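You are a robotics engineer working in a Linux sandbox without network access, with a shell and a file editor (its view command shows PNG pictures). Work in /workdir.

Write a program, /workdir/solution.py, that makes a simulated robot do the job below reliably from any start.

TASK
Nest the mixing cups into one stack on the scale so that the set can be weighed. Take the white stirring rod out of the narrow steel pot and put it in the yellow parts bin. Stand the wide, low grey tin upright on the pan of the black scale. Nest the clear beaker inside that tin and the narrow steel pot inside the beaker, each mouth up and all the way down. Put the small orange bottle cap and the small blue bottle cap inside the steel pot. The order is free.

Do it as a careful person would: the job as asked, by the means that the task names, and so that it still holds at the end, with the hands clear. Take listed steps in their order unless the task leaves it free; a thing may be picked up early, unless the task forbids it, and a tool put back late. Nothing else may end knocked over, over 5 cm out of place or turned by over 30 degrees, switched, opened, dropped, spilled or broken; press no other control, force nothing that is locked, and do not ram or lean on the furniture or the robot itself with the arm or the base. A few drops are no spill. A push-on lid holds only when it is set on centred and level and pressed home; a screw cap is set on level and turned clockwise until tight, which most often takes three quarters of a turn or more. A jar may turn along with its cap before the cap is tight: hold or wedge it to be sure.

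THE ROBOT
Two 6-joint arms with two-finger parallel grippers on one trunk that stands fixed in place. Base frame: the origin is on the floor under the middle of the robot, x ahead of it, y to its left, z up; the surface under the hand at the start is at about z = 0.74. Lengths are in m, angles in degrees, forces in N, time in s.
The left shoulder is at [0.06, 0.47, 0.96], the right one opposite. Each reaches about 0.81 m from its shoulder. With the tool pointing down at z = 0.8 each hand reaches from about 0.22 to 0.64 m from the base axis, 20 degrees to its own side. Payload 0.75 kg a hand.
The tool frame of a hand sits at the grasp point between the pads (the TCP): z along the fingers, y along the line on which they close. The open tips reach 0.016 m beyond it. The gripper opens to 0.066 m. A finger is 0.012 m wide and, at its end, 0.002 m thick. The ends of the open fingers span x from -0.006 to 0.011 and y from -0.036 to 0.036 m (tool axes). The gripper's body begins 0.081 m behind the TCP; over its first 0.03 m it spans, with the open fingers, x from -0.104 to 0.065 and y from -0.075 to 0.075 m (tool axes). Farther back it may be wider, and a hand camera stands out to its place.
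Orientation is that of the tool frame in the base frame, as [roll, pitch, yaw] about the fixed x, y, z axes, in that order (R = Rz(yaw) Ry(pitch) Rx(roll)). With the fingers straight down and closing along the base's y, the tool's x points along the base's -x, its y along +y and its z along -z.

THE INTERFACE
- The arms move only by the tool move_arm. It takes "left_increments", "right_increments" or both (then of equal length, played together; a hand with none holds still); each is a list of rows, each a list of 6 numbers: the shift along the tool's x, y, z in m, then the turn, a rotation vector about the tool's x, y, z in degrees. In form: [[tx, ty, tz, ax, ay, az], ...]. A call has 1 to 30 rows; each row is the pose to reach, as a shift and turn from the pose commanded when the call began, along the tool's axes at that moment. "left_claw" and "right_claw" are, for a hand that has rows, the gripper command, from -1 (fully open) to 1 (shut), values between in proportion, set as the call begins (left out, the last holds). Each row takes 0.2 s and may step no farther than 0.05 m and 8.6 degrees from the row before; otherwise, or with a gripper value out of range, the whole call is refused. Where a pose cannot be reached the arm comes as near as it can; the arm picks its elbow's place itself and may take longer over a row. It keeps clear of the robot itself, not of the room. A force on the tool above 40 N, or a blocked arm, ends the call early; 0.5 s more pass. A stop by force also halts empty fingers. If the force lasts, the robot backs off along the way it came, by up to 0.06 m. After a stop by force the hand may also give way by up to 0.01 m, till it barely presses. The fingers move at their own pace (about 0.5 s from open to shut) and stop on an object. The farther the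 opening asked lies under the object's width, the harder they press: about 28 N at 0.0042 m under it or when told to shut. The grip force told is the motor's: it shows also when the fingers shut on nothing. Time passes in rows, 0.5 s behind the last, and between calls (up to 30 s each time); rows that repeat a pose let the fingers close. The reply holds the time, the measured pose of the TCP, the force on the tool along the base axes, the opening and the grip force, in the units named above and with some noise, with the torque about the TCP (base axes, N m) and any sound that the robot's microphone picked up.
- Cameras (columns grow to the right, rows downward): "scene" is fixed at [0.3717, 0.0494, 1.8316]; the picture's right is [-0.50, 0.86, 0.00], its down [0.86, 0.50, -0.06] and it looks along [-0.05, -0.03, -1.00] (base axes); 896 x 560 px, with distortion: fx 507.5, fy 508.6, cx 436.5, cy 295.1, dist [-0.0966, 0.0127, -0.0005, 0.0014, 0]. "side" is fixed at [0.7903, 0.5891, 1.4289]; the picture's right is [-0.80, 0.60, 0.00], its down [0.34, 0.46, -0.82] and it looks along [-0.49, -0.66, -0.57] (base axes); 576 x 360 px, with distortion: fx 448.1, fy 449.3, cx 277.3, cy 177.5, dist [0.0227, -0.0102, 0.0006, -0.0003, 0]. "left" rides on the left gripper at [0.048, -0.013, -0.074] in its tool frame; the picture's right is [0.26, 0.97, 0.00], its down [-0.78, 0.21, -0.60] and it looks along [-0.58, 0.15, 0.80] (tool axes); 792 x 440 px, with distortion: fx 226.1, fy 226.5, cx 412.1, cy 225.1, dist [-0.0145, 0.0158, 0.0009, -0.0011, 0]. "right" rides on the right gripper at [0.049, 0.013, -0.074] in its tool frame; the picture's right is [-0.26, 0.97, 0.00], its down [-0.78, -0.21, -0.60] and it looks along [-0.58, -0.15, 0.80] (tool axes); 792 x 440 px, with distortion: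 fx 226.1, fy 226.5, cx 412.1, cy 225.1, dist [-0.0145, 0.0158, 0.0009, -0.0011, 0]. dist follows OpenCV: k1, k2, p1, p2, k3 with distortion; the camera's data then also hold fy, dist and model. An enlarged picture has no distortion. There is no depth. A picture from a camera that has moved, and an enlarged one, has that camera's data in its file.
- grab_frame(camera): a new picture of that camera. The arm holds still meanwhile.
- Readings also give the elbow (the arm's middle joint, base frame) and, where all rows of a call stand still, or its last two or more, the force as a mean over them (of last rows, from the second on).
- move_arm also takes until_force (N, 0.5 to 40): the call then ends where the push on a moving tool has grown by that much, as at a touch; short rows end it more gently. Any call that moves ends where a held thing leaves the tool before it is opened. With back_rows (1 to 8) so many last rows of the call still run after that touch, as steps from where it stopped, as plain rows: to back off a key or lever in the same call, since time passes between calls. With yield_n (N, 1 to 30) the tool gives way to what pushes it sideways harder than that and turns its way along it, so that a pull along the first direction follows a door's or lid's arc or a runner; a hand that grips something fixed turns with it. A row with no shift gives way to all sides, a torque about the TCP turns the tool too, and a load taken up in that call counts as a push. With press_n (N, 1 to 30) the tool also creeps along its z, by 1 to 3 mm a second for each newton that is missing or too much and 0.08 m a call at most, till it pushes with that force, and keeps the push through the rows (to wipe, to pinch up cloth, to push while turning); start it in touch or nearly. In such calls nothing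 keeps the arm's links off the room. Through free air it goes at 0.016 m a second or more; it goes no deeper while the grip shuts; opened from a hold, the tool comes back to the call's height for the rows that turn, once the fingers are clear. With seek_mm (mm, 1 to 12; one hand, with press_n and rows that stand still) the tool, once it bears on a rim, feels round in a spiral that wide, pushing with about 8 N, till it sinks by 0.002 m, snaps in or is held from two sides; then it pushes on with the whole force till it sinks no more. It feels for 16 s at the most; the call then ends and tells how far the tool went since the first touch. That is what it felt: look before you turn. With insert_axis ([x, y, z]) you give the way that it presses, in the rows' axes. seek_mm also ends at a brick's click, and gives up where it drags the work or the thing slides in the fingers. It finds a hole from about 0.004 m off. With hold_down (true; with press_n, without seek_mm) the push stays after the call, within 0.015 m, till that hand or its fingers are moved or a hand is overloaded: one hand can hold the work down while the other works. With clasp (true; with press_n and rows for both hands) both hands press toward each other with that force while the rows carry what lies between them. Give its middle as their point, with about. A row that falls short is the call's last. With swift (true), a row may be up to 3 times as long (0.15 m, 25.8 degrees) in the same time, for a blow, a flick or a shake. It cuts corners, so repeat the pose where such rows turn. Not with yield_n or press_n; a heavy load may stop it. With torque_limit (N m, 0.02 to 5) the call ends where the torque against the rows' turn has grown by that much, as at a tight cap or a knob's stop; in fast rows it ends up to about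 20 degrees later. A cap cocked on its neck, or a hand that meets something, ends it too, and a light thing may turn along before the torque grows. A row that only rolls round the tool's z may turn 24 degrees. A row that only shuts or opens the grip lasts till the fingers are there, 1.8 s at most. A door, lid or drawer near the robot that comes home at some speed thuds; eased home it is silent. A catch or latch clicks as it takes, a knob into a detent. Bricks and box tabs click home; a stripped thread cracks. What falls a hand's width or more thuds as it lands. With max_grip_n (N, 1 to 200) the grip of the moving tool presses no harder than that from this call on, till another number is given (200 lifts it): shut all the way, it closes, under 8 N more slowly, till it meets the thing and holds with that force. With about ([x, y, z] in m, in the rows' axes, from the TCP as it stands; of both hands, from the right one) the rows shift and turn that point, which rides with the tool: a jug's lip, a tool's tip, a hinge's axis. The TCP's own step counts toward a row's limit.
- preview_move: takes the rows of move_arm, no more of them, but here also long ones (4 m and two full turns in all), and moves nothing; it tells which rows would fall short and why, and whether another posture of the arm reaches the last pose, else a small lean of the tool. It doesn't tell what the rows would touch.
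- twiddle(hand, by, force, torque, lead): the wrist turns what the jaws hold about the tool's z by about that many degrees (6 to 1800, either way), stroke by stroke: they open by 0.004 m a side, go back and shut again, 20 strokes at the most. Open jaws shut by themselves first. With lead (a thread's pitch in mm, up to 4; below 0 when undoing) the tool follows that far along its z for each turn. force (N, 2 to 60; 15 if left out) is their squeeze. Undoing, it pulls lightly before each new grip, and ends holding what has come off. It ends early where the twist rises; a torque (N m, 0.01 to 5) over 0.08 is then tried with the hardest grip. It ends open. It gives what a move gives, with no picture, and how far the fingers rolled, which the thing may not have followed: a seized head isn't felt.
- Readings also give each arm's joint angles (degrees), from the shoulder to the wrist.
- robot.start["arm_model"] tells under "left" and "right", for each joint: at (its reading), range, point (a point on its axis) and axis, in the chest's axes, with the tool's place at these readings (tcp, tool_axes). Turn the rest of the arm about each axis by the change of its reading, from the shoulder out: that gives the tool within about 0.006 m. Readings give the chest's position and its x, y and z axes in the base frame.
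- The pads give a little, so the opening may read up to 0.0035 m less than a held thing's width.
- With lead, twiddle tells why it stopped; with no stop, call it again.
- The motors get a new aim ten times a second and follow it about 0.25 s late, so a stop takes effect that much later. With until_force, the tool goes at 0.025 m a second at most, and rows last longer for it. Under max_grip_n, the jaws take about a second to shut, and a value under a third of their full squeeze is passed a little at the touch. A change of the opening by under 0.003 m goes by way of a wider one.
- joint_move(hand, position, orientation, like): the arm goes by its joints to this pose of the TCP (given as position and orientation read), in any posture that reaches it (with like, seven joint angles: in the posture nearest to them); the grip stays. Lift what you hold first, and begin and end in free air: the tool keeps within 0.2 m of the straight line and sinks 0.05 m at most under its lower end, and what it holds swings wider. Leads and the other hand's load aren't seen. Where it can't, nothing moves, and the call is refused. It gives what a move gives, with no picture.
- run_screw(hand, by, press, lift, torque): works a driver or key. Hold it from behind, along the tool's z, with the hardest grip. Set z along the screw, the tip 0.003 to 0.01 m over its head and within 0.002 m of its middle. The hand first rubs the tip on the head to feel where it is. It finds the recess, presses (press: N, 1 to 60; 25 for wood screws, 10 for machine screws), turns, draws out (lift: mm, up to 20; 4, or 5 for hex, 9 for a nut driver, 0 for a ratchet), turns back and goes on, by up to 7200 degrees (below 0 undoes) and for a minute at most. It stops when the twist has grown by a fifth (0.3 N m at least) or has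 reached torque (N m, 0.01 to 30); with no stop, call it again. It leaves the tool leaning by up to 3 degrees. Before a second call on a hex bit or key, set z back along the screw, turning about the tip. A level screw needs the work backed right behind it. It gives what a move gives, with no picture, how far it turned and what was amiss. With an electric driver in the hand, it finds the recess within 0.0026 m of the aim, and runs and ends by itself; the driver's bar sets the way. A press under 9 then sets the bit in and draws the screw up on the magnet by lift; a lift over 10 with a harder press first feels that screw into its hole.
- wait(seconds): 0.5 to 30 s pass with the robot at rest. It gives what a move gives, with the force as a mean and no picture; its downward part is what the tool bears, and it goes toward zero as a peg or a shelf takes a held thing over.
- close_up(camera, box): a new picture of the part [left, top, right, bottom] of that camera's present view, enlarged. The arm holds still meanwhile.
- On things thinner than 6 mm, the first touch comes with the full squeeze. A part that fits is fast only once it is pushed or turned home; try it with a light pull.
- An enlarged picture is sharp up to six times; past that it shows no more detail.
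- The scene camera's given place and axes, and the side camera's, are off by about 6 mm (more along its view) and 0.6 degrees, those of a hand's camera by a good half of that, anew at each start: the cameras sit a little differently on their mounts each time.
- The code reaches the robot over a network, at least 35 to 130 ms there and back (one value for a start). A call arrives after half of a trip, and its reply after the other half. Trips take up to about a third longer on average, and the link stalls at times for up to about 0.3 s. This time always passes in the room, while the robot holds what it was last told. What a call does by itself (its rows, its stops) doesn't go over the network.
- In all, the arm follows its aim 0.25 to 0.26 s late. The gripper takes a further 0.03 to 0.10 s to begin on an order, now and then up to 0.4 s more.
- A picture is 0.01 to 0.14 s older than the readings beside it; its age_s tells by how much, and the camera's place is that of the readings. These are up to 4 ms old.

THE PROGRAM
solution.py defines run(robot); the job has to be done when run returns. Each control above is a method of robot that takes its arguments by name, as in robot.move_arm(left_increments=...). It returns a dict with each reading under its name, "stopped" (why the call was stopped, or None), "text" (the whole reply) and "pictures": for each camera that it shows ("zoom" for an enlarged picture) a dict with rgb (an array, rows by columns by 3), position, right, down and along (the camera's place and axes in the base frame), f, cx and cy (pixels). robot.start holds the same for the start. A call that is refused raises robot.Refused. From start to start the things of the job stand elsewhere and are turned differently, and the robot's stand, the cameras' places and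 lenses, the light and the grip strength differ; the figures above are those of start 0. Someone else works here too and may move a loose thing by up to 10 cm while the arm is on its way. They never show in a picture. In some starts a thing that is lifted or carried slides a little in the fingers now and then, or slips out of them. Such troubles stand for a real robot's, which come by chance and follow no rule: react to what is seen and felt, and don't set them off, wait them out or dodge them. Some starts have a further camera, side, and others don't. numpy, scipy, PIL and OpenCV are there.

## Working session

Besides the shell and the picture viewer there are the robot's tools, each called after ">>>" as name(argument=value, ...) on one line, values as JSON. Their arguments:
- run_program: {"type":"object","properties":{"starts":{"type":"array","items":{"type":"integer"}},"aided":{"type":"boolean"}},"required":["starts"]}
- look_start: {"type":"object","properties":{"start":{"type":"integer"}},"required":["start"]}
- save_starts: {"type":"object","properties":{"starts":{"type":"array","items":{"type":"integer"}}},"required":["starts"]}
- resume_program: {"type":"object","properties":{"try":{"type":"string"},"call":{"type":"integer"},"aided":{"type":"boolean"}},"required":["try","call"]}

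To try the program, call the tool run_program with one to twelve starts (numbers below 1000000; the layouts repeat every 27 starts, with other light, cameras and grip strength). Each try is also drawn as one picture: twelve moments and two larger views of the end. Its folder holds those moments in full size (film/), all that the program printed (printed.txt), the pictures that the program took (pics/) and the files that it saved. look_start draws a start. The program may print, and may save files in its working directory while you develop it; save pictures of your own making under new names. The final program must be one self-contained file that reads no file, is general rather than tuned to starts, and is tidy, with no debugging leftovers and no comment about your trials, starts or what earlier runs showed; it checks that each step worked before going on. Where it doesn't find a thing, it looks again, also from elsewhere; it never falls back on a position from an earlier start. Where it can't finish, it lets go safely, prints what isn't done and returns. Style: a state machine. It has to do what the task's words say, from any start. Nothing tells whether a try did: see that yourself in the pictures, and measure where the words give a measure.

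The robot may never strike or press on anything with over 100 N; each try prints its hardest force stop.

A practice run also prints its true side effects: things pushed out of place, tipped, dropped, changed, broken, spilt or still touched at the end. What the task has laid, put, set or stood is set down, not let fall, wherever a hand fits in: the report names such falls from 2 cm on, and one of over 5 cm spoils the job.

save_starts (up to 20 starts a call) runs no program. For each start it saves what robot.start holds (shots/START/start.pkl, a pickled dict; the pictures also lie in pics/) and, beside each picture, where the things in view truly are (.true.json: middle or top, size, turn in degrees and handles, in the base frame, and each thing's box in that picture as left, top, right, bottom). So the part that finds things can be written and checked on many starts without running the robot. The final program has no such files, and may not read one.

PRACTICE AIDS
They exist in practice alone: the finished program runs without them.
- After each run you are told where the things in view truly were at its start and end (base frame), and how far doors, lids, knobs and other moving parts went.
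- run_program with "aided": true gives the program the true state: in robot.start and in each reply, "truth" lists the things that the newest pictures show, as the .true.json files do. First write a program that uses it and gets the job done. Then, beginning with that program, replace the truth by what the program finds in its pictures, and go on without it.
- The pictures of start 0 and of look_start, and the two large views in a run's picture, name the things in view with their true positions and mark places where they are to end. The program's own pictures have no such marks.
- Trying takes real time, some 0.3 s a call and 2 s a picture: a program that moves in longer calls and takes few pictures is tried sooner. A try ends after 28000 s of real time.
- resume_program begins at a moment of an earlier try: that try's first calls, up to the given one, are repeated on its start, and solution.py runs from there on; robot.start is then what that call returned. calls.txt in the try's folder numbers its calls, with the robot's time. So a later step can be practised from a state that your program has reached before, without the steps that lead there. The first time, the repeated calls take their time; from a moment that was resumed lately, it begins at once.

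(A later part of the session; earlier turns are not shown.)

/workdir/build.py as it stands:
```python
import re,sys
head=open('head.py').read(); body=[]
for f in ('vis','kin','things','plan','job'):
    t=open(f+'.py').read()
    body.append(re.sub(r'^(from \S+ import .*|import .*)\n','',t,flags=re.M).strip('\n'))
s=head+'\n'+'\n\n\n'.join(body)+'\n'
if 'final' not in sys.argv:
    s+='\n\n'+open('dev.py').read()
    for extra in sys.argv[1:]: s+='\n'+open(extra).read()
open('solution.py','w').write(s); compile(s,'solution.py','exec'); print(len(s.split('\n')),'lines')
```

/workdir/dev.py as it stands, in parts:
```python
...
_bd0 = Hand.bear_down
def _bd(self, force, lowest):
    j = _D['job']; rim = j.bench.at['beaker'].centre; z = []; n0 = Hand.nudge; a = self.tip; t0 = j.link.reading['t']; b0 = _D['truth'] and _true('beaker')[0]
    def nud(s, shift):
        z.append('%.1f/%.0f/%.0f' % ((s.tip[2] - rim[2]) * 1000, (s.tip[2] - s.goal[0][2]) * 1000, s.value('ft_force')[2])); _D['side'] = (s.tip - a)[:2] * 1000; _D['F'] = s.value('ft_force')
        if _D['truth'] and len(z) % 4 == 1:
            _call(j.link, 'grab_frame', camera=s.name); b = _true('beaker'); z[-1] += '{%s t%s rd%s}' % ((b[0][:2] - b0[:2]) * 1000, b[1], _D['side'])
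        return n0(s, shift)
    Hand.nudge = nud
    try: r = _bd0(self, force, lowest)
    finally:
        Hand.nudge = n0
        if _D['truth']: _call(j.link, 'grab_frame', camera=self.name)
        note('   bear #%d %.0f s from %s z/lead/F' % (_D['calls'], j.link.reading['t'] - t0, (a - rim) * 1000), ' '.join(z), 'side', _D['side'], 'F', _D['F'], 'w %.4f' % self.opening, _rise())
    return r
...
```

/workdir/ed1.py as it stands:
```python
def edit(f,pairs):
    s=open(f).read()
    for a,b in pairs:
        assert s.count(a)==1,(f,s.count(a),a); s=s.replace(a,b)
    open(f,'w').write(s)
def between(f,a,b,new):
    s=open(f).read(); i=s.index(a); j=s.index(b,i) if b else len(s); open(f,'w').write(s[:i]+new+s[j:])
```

```bash
cd /workdir && cat head.py vis.py
```

```text
"""Nest the tin, the beaker and the pot on the scale, with the caps in the pot and the rod in the bin."""
import math
from collections import Counter, namedtuple
from enum import Enum

import cv2
import numpy as np
from scipy.spatial.transform import Rotation
import math
import cv2
import numpy as np
from scipy.spatial.transform import Rotation

UP = np.array([0.0, 0.0, 1.0])
UNSEEN = 0.25  # what an edge counts for where the picture cannot show it


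def unit(v):
    v = np.asarray(v, float)
    return v / np.maximum(np.linalg.norm(v, axis=-1, keepdims=True), 1e-12)


def turn(rotvec):
    return Rotation.from_rotvec(rotvec).as_matrix()


def rotvec_of(matrix):
    return Rotation.from_matrix(matrix).as_rotvec()


def about_up(angle):
    return turn(angle * UP)


def swing(a, b):
    """The least rotation that takes direction a to direction b."""
    a, b = unit(a), unit(b)
    cross = np.cross(a, b)
    return turn(unit(cross) * math.atan2(np.linalg.norm(cross), a @ b))


def angle_between(a, b):
    return math.degrees(math.acos(np.clip(unit(a) @ unit(b), -1, 1)))


class View:
    """A picture with its camera model and a mask of what is hidden in it."""

    def __init__(self, picture):
        self.rgb = np.ascontiguousarray(picture["rgb"])
        self.height, self.width = self.rgb.shape[:2]
        self.place = np.array(picture["position"], float)
        u, _, v = np.linalg.svd(np.array([picture[k] for k in ("right", "down", "along")], float).T)
        self.axes = u @ v
        self.focal = np.array([picture["f"], picture.get("fy", picture["f"])], float)
        self.centre = np.array([picture["cx"], picture["cy"]], float)
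        self.dist = np.array(picture.get("dist", [0.0] * 5), float)
        self.hidden = np.zeros((self.height, self.width), np.uint8)
        self._cache = {}

    def depth(self, points):
        return (np.asarray(points) - self.place) @ self.axes[:, 2]

    def project(self, points):
        local = (np.asarray(points) - self.place) @ self.axes
        xy = local[..., :2] / np.maximum(local[..., 2:], 1e-3)
        if self.dist.any():
            xy = np.clip(xy, -2.2, 2.2)
            k1, k2, p1, p2, k3 = self.dist
            x, y = xy[..., 0], xy[..., 1]
            r2 = x * x + y * y
            gain = 1 + r2 * (k1 + r2 * (k2 + r2 * k3))
            xy = np.stack([x * gain + 2 * p1 * x * y + p2 * (r2 + 2 * x * x),
                           y * gain + 2 * p2 * x * y + p1 * (r2 + 2 * y * y)], -1)
        return xy * self.focal + self.centre

    def ray(self, pixels):
        pixels = np.asarray(pixels, float)
        matrix = np.array([[self.focal[0], 0, self.centre[0]], [0, self.focal[1], self.centre[1]], [0, 0, 1]])
        xy = cv2.undistortPointsIter(pixels.reshape(-1, 1, 2), matrix, self.dist, None, None, (3, 30, 1e-8))
        xy = xy.reshape(pixels.shape)
        return np.concatenate([xy, np.ones_like(xy[..., :1])], -1) @ self.axes.T

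    def on_level(self, pixels, z):
        ray = self.ray(pixels)
        return self.place + ray * ((z - self.place[2]) / ray[..., 2:])

    def pixel_size(self, point):
        return self.depth(point) / self.focal[0]

    def sample(self, image, pixels):
        pixels = np.asarray(pixels, np.float32)
        flat = pixels.reshape(-1, pixels.shape[-2], 2)
        out = cv2.remap(image, flat, None, cv2.INTER_LINEAR, borderMode=cv2.BORDER_REPLICATE)
        return out.reshape(pixels.shape[:-1] + image.shape[2:])

    def shows(self, pixels):
        u, v = np.rint(pixels[..., 0]).astype(int), np.rint(pixels[..., 1]).astype(int)
        inside = (u >= 2) & (v >= 2) & (u < self.width - 2) & (v < self.height - 2)
        return inside & (self.hidden[np.clip(v, 0, self.height - 1), np.clip(u, 0, self.width - 1)] == 0)

    def hide(self, points, margin=3):
        """Mask the convex outline of some points of space."""
        hull = cv2.convexHull(np.clip(self.project(points), -9000, 9000).astype(np.int32))
        cv2.fillConvexPoly(self.hidden, hull, 1)
        cv2.polylines(self.hidden, [hull], True, 1, 2 * margin + 1)

    def hide_loop(self, points, width):
        """Mask a band along a closed line in space, if it lies ahead."""
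        if self.depth(points).min() > 0.03:
            thickness = 1 + int(width / self.pixel_size(points.mean(0)))
            cv2.polylines(self.hidden, [np.clip(self.project(points), -9000, 9000).astype(np.int32)], True, 1, thickness)

    def tone(self, mix):
        """The picture as one channel, in units of its grain."""
        if mix not in self._cache:
            tone = cv2.GaussianBlur(np.sqrt(self.rgb.astype(np.float32) + 6) @ np.float32(mix), (0, 0), 0.7)
            slope = cv2.Sobel(cv2.blur(tone, (1, 7)), -1, 1, 0) / 8
            grain = np.median(np.abs(slope - cv2.blur(slope, (7, 1)))) * 1.5
            self._cache[mix] = tone / max(grain, 0.012)
        return self._cache[mix]

    def edge_maps(self, mix, shrink):
        """For eight directions, how clear an edge lies near each pixel of the picture made smaller."""
        if (mix, shrink) not in self._cache:
            tone = cv2.resize(self.tone(mix), None, fx=1 / shrink, fy=1 / shrink, interpolation=cv2.INTER_AREA)
            gx, gy = (cv2.Sobel(tone, -1, *order) / 8 for order in ((1, 0), (0, 1)))
            x, y = np.meshgrid(np.arange(-5, 6), np.arange(-5, 6))
            maps = []
            for angle in np.arange(8) * np.pi / 8:
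                c, s = math.cos(angle), math.sin(angle)
                kernel = np.exp(-(x * c + y * s) ** 2 / 0.4 - (y * c - x * s) ** 2 / 12).astype(np.float32)
                across = np.abs(cv2.filter2D(c * gx + s * gy, -1, kernel / kernel.sum()))
                along = cv2.filter2D(np.abs(c * gy - s * gx), -1, kernel / kernel.sum())
                edge = np.maximum(across - 0.8 * along, 0)
                maps.append(cv2.GaussianBlur(cv2.dilate(clarity(edge), np.ones((2, 2))), (0, 0), 0.7))
            self._cache[mix, shrink] = np.array(maps)
        return self._cache[mix, shrink]


def clarity(slope):
    """From 0 for grain to 1 for a strong edge."""
    return np.clip(np.log(np.maximum(slope, 1.5) / 1.5) / math.log(12), 0, 1) ** 0.7


class Pose:
    """Where a shape was found, and how well the picture bears that out."""

    def __init__(self, centre, axes=None):
        self.centre = np.array(centre, float)
        self.axes = np.eye(3) if axes is None else axes
        self.score = self.support = self.seen = 0.0

    @property
    def axis(self):
        return self.axes[:, 2]

    def points(self, local):
        return self.centre + np.asarray(local) @ self.axes.T


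def arc(radius, z, first, last, count, weight=1.0):
    angles = first + (last - first) * (np.arange(count) + 0.5) / count
    c, s, zero = np.cos(angles), np.sin(angles), np.zeros(count)
    return np.c_[radius * c, radius * s, zero + z, -s, c, zero, zero + weight]


def segment(a, b, count, weight=1.0):
    a, b = np.array(a, float), np.array(b, float)
    steps = (np.arange(count)[:, None] + 0.5) / count
    return np.c_[a + steps * (b - a), np.tile(unit(b - a), (count, 1)), np.full(count, weight)]


GREY = (1 / 3, 1 / 3, 1 / 3)


class Cylinder:
    """A round thing; its origin is the middle of its top. Rings and floor are given by radius and level."""

    def __init__(self, rings, radii, height, body_weight, mix=GREY, floor=None):
        self.rings, self.radii, self.height, self.body_weight = rings, radii, height, body_weight
        self.mix, self.floor = mix, floor
        self.radius = self.size = radii[0]
        hoop = arc(1, 0, 0, 2 * np.pi, 24)[:, :3]
        self.rim = hoop * rings[0][0]
        self.corners = np.vstack([self.rim, hoop * radii[1] - height * UP])

    def mouth(self):
        return np.vstack([arc(radius, z, 0, 2 * np.pi, 60) for radius, z in self.rings])

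    def body(self, eye, weight):
        """The two sides and the near part of the foot."""
        top, foot = self.radii
        off, level = math.hypot(eye[0], eye[1]), top + (top - foot) * eye[2] / self.height
        if off <= level * 1.1:
            return np.empty((0, 7))
        facing, half = math.atan2(eye[1], eye[0]), math.acos(level / off)
        count = int(np.clip(25 * self.height * (off - level) / (abs(eye[2]) + self.height) / top, 1, 14))
        outs = [np.array([math.cos(side), math.sin(side), 0]) for side in (facing - half, facing + half)]
        return np.vstack([arc(foot, -self.height, facing - half, facing + half, int(4 + 20 * half), weight)]
                         + [segment(top * out - 0.003 * UP, foot * out - (self.height - 0.003) * UP, count, weight) for out in outs])

    def edges(self, eye):
        parts = [self.mouth(), self.body(eye, self.body_weight)]
        if self.floor:
            ring = arc(*self.floor, 0, 2 * np.pi, 60)
            at_mouth = ring[:, :2] + (eye[:2] - ring[:, :2]) * ring[:, 2:3] / (ring[:, 2:3] - eye[2])
            parts.append(ring[np.linalg.norm(at_mouth, axis=1) < self.rings[-1][0]])
        return np.vstack(parts)

    def hides(self, points, eye):
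        """For each point, whether this thing stands between it and the eye."""
        probes = points[:, None] + unit(eye - points)[:, None] * np.arange(0.001, 0.13, 0.002)[:, None]
        within = (np.linalg.norm(probes[..., :2], axis=-1) < self.radius) & (np.abs(probes[..., 2] / self.height + 0.5) < 0.5)
        return within.any(1)


class Nest:
    """A glass vessel with an opaque one in it, whose rim stands over its own by `rise` and is all that shows of it."""

    def __init__(self, outer, inner, rise):
        self.outer, self.inner, self.shift = outer, inner, rise * UP
        self.size, self.mix = outer.size, outer.mix
        self.corners = np.vstack([outer.corners, inner.corners + self.shift])

    def edges(self, eye):
        glass = np.vstack([self.outer.mouth(), self.outer.body(eye, self.inner.body_weight)])
        rim = self.inner.mouth() + np.r_[self.shift, 0, 0, 0, 0]
        return np.vstack([glass[~self.inner.hides(glass[:, :3] - self.shift, eye - self.shift)], rim])


class Wire:
    """A thing given by a fixed set of edges."""

    def __init__(self, parts, size, mix=GREY):
        self.parts, self.size, self.mix = np.vstack(parts), size, mix
        self.corners = self.parts[:, :3]

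    def edges(self, eye):
        return self.parts


class Block:
    """A convex thing given by its corners; its edges are its silhouette."""

    def __init__(self, corners, size, mix=GREY):
        self.corners, self.size, self.mix = np.array(corners, float), size, mix

    def edges(self, eye):
        local = (self.corners - eye) @ swing(UP, self.corners.mean(0) - eye)
        ring = self.corners[cv2.convexHull(np.float32(local[:, :2] / local[:, 2:]), returnPoints=False)[:, 0]]
        return np.vstack([segment(a, b, 1 + int(10 * np.linalg.norm(b - a) / self.size))
                          for a, b in zip(ring, np.roll(ring, 1, 0))])


def box_corners(xs, ys, zs):
    return np.array([[x, y, z] for x in xs for y in ys for z in zs], float)


def outline(view, shape, pose):
    """A shape's edge samples: points in space, pixels, normals in the picture, weights."""
    edges = shape.edges(pose.axes.T @ (view.place - pose.centre))
    points = pose.centre + edges[:, :3] @ pose.axes.T
    pixels = view.project(points)
    tangent = unit(view.project(points + 1e-4 * edges[:, 3:6] @ pose.axes.T) - pixels)
    return points, pixels, np.c_[tangent[:, 1], -tangent[:, 0]], edges[:, 6]


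def edge_jacobian(view, pose, points, pixels, normals):
    """How far each edge sample moves across its edge for a shift and a turn of the shape."""
    slope = np.stack([((view.project(points + 1e-4 * step) - pixels) * normals).sum(1) / 1e-4 for step in np.eye(3)], 1)
    return np.c_[slope, np.cross(points - pose.centre, slope)]


def moved(pose, twist):
    return Pose(pose.centre + twist[:3], turn(twist[3:]) @ pose.axes)


def sweep(view, shape, pose, twists, shrink):
    """Coarse score of a shape at each of many small displacements from a pose."""
    points, _, normals, weights = outline(view, shape, pose)
    maps = view.edge_maps(shape.mix, shrink)
    bins = np.rint(np.arctan2(normals[:, 1], normals[:, 0]) * 8 / np.pi).astype(int) % 8
    scores = []
    for chunk in np.array_split(twists, 1 + len(twists) // 1000):
        pixels = view.project(pose.centre + chunk[:, None, :3] + (points - pose.centre) @ turn(-chunk[:, 3:]))
        u, v = (np.clip((pixels[..., k] + 0.5) / shrink + 0.5, 0, maps.shape[2 - k] - 1).astype(int) for k in (0, 1))
        scores.append(np.where(view.shows(pixels), maps[bins, v, u], UNSEEN) @ weights / weights.sum())
    return np.concatenate(scores)


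def best_apart(places, scores, count, gap):
    """Indices of the best places that lie at least `gap` apart."""
    chosen, scores = [], scores.copy()
    while len(chosen) < count and scores.max() > -1:
        chosen.append(int(scores.argmax()))
        scores[np.linalg.norm(places - places[chosen[-1]], axis=1) < gap] = -2
    return chosen


def edge_profiles(view, mix, pixels, normals, span):
    """Edge clarity along each normal, kept at its peaks only, with their exact offsets."""
    offsets = np.arange(-math.ceil(span) - 1.5, math.ceil(span) + 2, 0.5)
    tangents = np.c_[-normals[:, 1], normals[:, 0]]
    line = pixels[:, None] + offsets[:, None] * normals[:, None]
    tone = sum(view.sample(view.tone(mix), line + k * tangents[:, None]) for k in (-3, -1.5, 0, 1.5, 3)) / 5
    slope = np.abs(tone[:, 3:] - tone[:, :-3]) / 1.5
    before, here, after = slope[:, :-2], slope[:, 1:-1], slope[:, 2:]
    peak = (here > before) & (here >= after)
    exact = (offsets[3:] + offsets[:-3])[1:-1] / 2 + 0.25 * (after - before) / np.maximum(2 * here - before - after, 1e-6)
    return np.where(peak, clarity(here), 0), np.where(peak, exact, 0)


def unlikeliness(twists, spread):
    squares = (twists / np.maximum(spread, 0.001)) ** 2
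    return (0.004 * squares + 0.002 * squares ** 2).sum(-1)


def refine(view, shape, start, prior, spread, widths):
    """Pull a shape onto the picture's edges. `spread` is the doubt about `prior`: three shifts, three turns."""
    pose = Pose(start.centre, start.axes)
    stiffness = np.diag(1 / spread ** 2)
    for index, width in enumerate(widths):
        points, pixels, normals, weights = outline(view, shape, pose)
        visible = weights * view.shows(pixels)
        away = np.r_[pose.centre - prior.centre, rotvec_of(pose.axes @ prior.axes.T)]
        clear, offsets = edge_profiles(view, shape.mix, pixels, normals, 2.5 * width)
        match = clear * np.exp(-0.5 * (offsets / width) ** 2)
        pick = np.arange(len(match)), match.argmax(1)
        if index < len(widths) - 1:
            trust = visible * match[pick] / (width * width + 1.0)
            jacobian = edge_jacobian(view, pose, points, pixels, normals)
            pose = moved(pose, np.linalg.solve(jacobian.T @ (jacobian * trust[:, None]) + stiffness,
                                               jacobian.T @ (trust * offsets[pick]) - stiffness @ away))
    pose.seen = visible.sum() / weights.sum()
    pose.support = float(match[pick] @ visible / max(visible.sum(), 1e-6))
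    pose.score = pose.support * pose.seen + UNSEEN * (1 - pose.seen) - unlikeliness(away, spread)
    return pose


def doubt(shift, lean, yaw):
    return 0.7 * np.maximum(np.r_[shift, np.radians([lean, lean, yaw])], 1e-7)


def coarseness(view, shape, pose):
    """By how much a picture may be made smaller with a shape still well drawn in it."""
    return 2 ** int(np.clip(round(math.log2(max(shape.size / view.pixel_size(pose.centre), 1) / 22)), 0, 3))


def polish(view, shape, start, prior, shift, lean=0.0, yaw=0.0):
    """Fit a shape from a start that is nearly right."""
    fine = max(1.0, coarseness(view, shape, prior) / 3.2)
    return refine(view, shape, start, prior, doubt(shift, lean, yaw), fine * np.array([2, 1.6, 1.3, 1.3, 1, 1, 1]))


def locate(view, shape, prior, shift, lean=0.0, yaw=0.0):
    """Find a shape within `shift` (x, y, z) of a prior pose, leaning or turned by up to some degrees."""
    random, spread, shrink = np.random.default_rng(0), doubt(shift, lean, yaw), coarseness(view, shape, prior)
    points, pixels, normals, weights = outline(view, shape, prior)
    jacobian = edge_jacobian(view, prior, points, pixels, normals)
    metric = jacobian.T @ (jacobian * weights[:, None]) / weights.sum()
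    twists = random.uniform(-1, 1, (5000, 6)) * spread / 0.7
    for level in (shrink, shrink, max(shrink // 2, 1)):
        scores = sweep(view, shape, prior, twists, level) - unlikeliness(twists, spread)
        root = np.linalg.cholesky(metric / level ** 2 + np.diag(4 / spread ** 2))
        parents = twists[best_apart(twists @ root, scores, 30, 0.9)]
        children = 0.45 * random.standard_normal((60, len(parents), 6)) @ np.linalg.inv(root)
        twists = np.vstack([parents, (parents + children).reshape(-1, 6)])
    leans = [np.radians([0, 0, 0, size * math.cos(angle), size * math.sin(angle), 0])
             for size in (2, 4.5) if size < 2 * lean for angle in size + np.arange(6) * np.pi / 3]
    found = prior
    for hops in (parents[:12], leans, 0.8 * random.standard_normal((10, 6)) @ np.linalg.inv(root)):
        found = best_of(polish(view, shape, moved(found, hop), prior, shift, lean, yaw) for hop in [np.zeros(6), *hops])
    return found


def best_of(poses):
    return max(poses, key=lambda pose: pose.score, default=None)


def finger_point(opening, side, x, y, back):
    return [x, side * (opening / 2 + y), -back]


def finger_wire(opening):
    """The outline of both finger blades, from the middle between their tips."""
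    parts = []
    for side in (-1, 1):
        ends = [finger_point(opening, side, *p) for p in (
            (0.0038, 0, 0), (-0.0038, 0, 0), (-0.0055, 0.0002, 0.002), (-0.0224, 0.0048, 0.05),
            (0.0052, 0.0032, 0.002), (0.011, 0.015, 0.03))]
        parts += [segment(*ends[0:2], 10), segment(*ends[2:4], 20), segment(*ends[4:6], 20)]
    return Wire(parts, 0.02)


def finger_hulls(opening):
    """Convex pieces that together cover both fingers."""
    blade = [(x, y, back) for back, xs, ys in ((0, (-0.005, 0.005), (0, 0.0025)),
                                               (0.05, (-0.0226, 0.0155), (0.0048, 0.024)))
             for x in xs for y in ys]
    root = [(x, y, back) for back, xs, ys in ((0.05, (-0.0226, 0.018), (0.0048, 0.024)),
                                              (0.058, (-0.026, 0.027), (0.0055, 0.027)),
                                              (0.07, (-0.031, 0.027), (0.0065, 0.027)),
                                              (0.085, (-0.024, 0.018), (0.0065, 0.027)))
            for x in xs for y in ys]
    return [np.array([finger_point(opening, side, *p) for p in piece]) for side in (-1, 1) for piece in (blade, root)]
```

```bash
cd /workdir && python - <<'E'
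from ed1 import *
edit('dev.py',[("def _bd(self, force, lowest):","def _bd(self, force, lowest, *more):"),("try: r = _bd0(self, force, lowest)","try: r = _bd0(self, force, lowest, *more)")])
E
python build.py && cat t18.py && time python t18.py 0 27
```

```text
1965 lines
from t10 import *
from plan import *
import sys,time
class R: pass
Hand.clears_robot=lambda *a: True
def world(s):
    r=R(); r.start=start(s); L=Link(r); hands=[Hand(L,'left'),Hand(L,'right')]; th=things(s); B=Bench(); v=L.lens['scene']
    for h,sg in zip(hands,(1,-1)):
        p=np.array([.27,sg*.39,1.08]); q=h.path(h.tip,h.joints(),[(p,h.posture(p,0))],.04)[-1]; at,A,_,_=h.chain.forward(q)
        L.reading=dict(L.reading); L.reading[h.name+'_position']=at; L.reading[h.name+'_orientation']=Rotation.from_matrix(A).as_euler('xyz',degrees=True)
        j=np.zeros(7); j[h.chain.used]=np.degrees(q); L.reading[h.name+'_joint angles']=j; h.goal=p,A
    for n,k in {'scale':'bench scale pan','bin':'repair kit bin','tin':'scrap tin','beaker':'lab beaker','pot':'stirrer pot','blue cap':'blue','orange cap':'orange'}.items():
        t=th[k]; B.settle(v,n,Pose(np.r_[(t.get('centre') or t['top'])[:2],BENCH+HEIGHT[n]],about_up(math.radians(t['yaw']+90))))
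    B.at['rod']=leaning_rod(B.at['pot'],-np.pi/2); return B,hands
if __name__=='__main__':
  for s in range(int(sys.argv[1]),int(sys.argv[2])):
    B,hands=world(s); P=Planner(B,hands); o='%2d'%s; t0=time.time()
    for i in range(11):
        t=P.next()
        if not t: break
        if isinstance(t,Push): o+=' | push %s t%d'%(t.hand.name[0],t.tilt); B.seated=True; B.rise=HOME_RISE
        elif t.name=='rod':
            o+=' rod %s c%.1f'%(t.hand.name[0],t.cost()); B.at['rod']=Pose(B.at['bin'].centre-.1185*UP,B.at['bin'].axes)
        else:
            o+=' | %s%s %s%d%s%s %.1f%s'%(t.name[:3],'' if t.host else '>%.2f,%.2f'%tuple(t.target[:2]),t.hand.name[0],t.tilt,'y%.0f'%np.degrees(t.yaw) if t.yaw else '','+' if t.side>0 else '-' if t.side else '',t.cost(),' S%.0f'%(np.linalg.norm(t.stations()[0]-t.hover())*1000) if t.host=='tin' else '')
            B.relocate(t.name,t.target-(.06*UP if t.name in CAPS and t.host else 0))
    print(o,'%.0fs'%(time.time()-t0),[n for n in HOST if not B.is_done(n)] or '',flush=True)
 0 rod l c0.3 | tin r12+ 0.3 | blu l26 2.1 | ora l8 0.3 | bea>0.30,-0.01 r12+ 1.0 | pot l12- 0.0 | push l t12 | bea r16+ 0.2 S95 7s 
 1 rod l c1.0 | tin r28+ 4.2 | blu l12 0.0 | ora l10 0.1 | bea>0.33,0.00 r12+ 0.5 | pot l12- 0.0 | push l t12 | bea l28- 2.8 S74 8s 
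 2 rod l c0.4 | tin r20+ 1.3 | blu l20 0.7 | ora l12 0.6 | bea>0.33,0.00 r12+ 0.8 | pot l12- 0.0 | push l t12 | bea r26+ 2.1 S104 7s 
 3 rod l c2.6 | tin r30+ 5.4 | blu l24 1.5 | ora l10 0.1 | bea>0.38,0.00 r12+ 1.1 | pot l12- 0.0 | push l t12 | bea r36+ 6.7 S113 8s 
 4 rod l c0.4 | tin r28+ 3.7 | blu l12 0.0 | ora l10 0.1 | bea>0.33,-0.04 r10+ 0.4 | pot l14- 0.1 | push l t12 | bea l28- 3.4 S59 7s 
 5 rod l c0.4 | tin r28- 3.9 | blu l12 0.0 | ora l10 0.1 | bea>0.28,-0.02 r10+ 0.4 | pot l12- 0.0 | push l t12 | bea l18- 0.4 S67 7s 
 6 rod l c2.1 | tin r18+ 1.1 | blu l22 1.1 | ora l10 0.1 | bea>0.33,-0.03 r16+ 0.7 | pot l12- 0.0 | push l t12 | bea r24+ 1.6 S102 6s 
 7 rod l c0.3 | tin r30+ 4.5 | blu l12 0.0 | ora l10 0.1 | bea>0.33,0.00 r12+ 0.9 | pot l12- 0.0 | push l t12 | bea l26- 2.6 S57 7s 
 8 rod l c0.8 | tin r22+ 1.5 | blu>0.38,-0.08 r12 0.7 | blu l22 1.5 | ora l10 0.1 | bea>0.38,0.00 r12+ 1.0 | pot l12- 0.0 | push l t12 | bea r26+ 2.4 S104 6s 
 9 rod l c0.7 | tin r22+ 1.7 | blu l18 0.4 | ora l10 0.1 | bea>0.33,0.00 r12+ 0.7 | pot l12- 0.0 | push l t12 | bea r26+ 2.7 S104 6s 
10 rod l c1.1 | tin r20+ 1.1 | blu l16 0.2 | ora l10 0.1 | bea>0.32,0.00 r12+ 0.6 | pot l12- 0.0 | push l t12 | bea r24+ 1.8 S102 6s 
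11 rod l c0.9 | tin r12+ 0.2 | blu r16 0.2 | ora r16 0.2 | bea>0.46,-0.35 r14+ 0.5 | pot r14+ 0.1 | push r t12 | bea r12+ 0.0 S93 6s 
12 rod l c2.1 | tin r18+ 0.7 | blu l30 3.9 | ora l10 0.1 | bea>0.35,0.00 r12+ 0.7 | pot l12- 0.0 | push l t12 | bea r22+ 1.3 S100 5s 
13 rod l c2.2 | tin r18+ 0.9 | blu l22 1.2 | ora l10 0.1 | bea>0.33,-0.03 r12+ 0.7 | pot l12- 0.0 | push l t12 | bea r24+ 1.5 S102 5s 
14 rod l c0.3 | tin r30+ 4.4 | blu l16 0.2 | ora l12y30 2.1 | bea>0.33,0.00 r12+ 0.6 | pot l12- 0.0 | push l t12 | bea l26- 2.7 S42 7s 
15 rod l c0.8 | tin r12+ 0.0 | blu r24 1.9 | ora l4 0.3 | bea>0.29,-0.02 r16+ 1.3 | pot l12- 0.0 | push l t12 | bea r14+ 0.0 S94 6s 
16 rod l c0.3 | tin>0.31,-0.10 r12+ 1.0 | tin l20- 0.7 | blu l20 0.7 | ora l12y30 2.1 | bea>0.33,-0.03 r12+ 0.4 | pot l12- 0.0 | push l t12 | bea l22- 1.3 S55 7s 
17 rod l c0.8 | tin r18+ 0.7 | blu l28 3.5 | ora l12 0.0 | bea>0.34,0.00 r12+ 0.7 | pot l12- 0.0 | push l t12 | bea r22+ 1.1 S100 5s 
18 rod l c2.0 | tin r12+ 0.2 | blu r18 0.4 | ora l4 0.3 | bea>0.28,-0.05 r14+ 1.1 | pot l12- 0.0 | push l t12 | bea r12+ 0.0 S93 6s 
19 rod l c0.3 | tin r24+ 2.0 | blu l12 0.0 | ora l12 0.0 | bea>0.28,-0.02 r12+ 0.8 | pot l12- 0.0 | push l t12 | bea l22- 1.0 S100 6s 
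20 rod l c0.3 | tin r20+ 1.7 | blu l12 0.0 | ora l12 0.0 | bea>0.28,-0.05 r12+ 0.5 | pot l12- 0.0 | push l t12 | bea l22- 1.2 S100 6s 
21 rod l c1.1 | tin r26+ 3.4 | blu l12 0.0 | ora l10 0.1 | bea>0.33,-0.03 r12+ 0.9 | pot l12- 0.0 | push l t12 | bea l30- 3.6 S76 5s 
22 rod l c1.3 | tin r14+ 0.4 | blu l28 2.8 | ora l12 0.1 | bea>0.32,0.00 r12+ 1.0 | pot l12- 0.0 | push l t12 | bea r20+ 0.7 S98 6s 
23 rod l c1.4 | tin r20+ 1.3 | blu l16 0.2 | ora l10 0.1 | bea>0.32,0.00 r12+ 0.5 | pot l12- 0.0 | push l t12 | bea r24+ 2.1 S102 6s 
24 rod l c2.1 | tin r28+ 3.7 | blu l28 2.9 | ora l10 0.5 | bea>0.38,0.00 r12+ 0.9 | pot l12- 0.0 | push l t12 | bea r32+ 5.0 S112 6s 
25 rod l c0.3 | tin r12+ 0.2 | blu l24 1.7 | ora l10y15 1.3 | bea>0.29,-0.02 r12+ 0.6 | pot l12- 0.0 | push l t12 | bea r14+ 0.0 S94 6s 
26 rod l c2.7 | tin r30+ 3.9 | blu l26 2.2 | ora l10 0.1 | bea>0.38,0.00 r12+ 0.7 | pot l12- 0.0 | push l t12 | bea r34+ 5.6 S113 6s 
real	2m51.019s
user	2m50.431s
sys	0m0.104s
```

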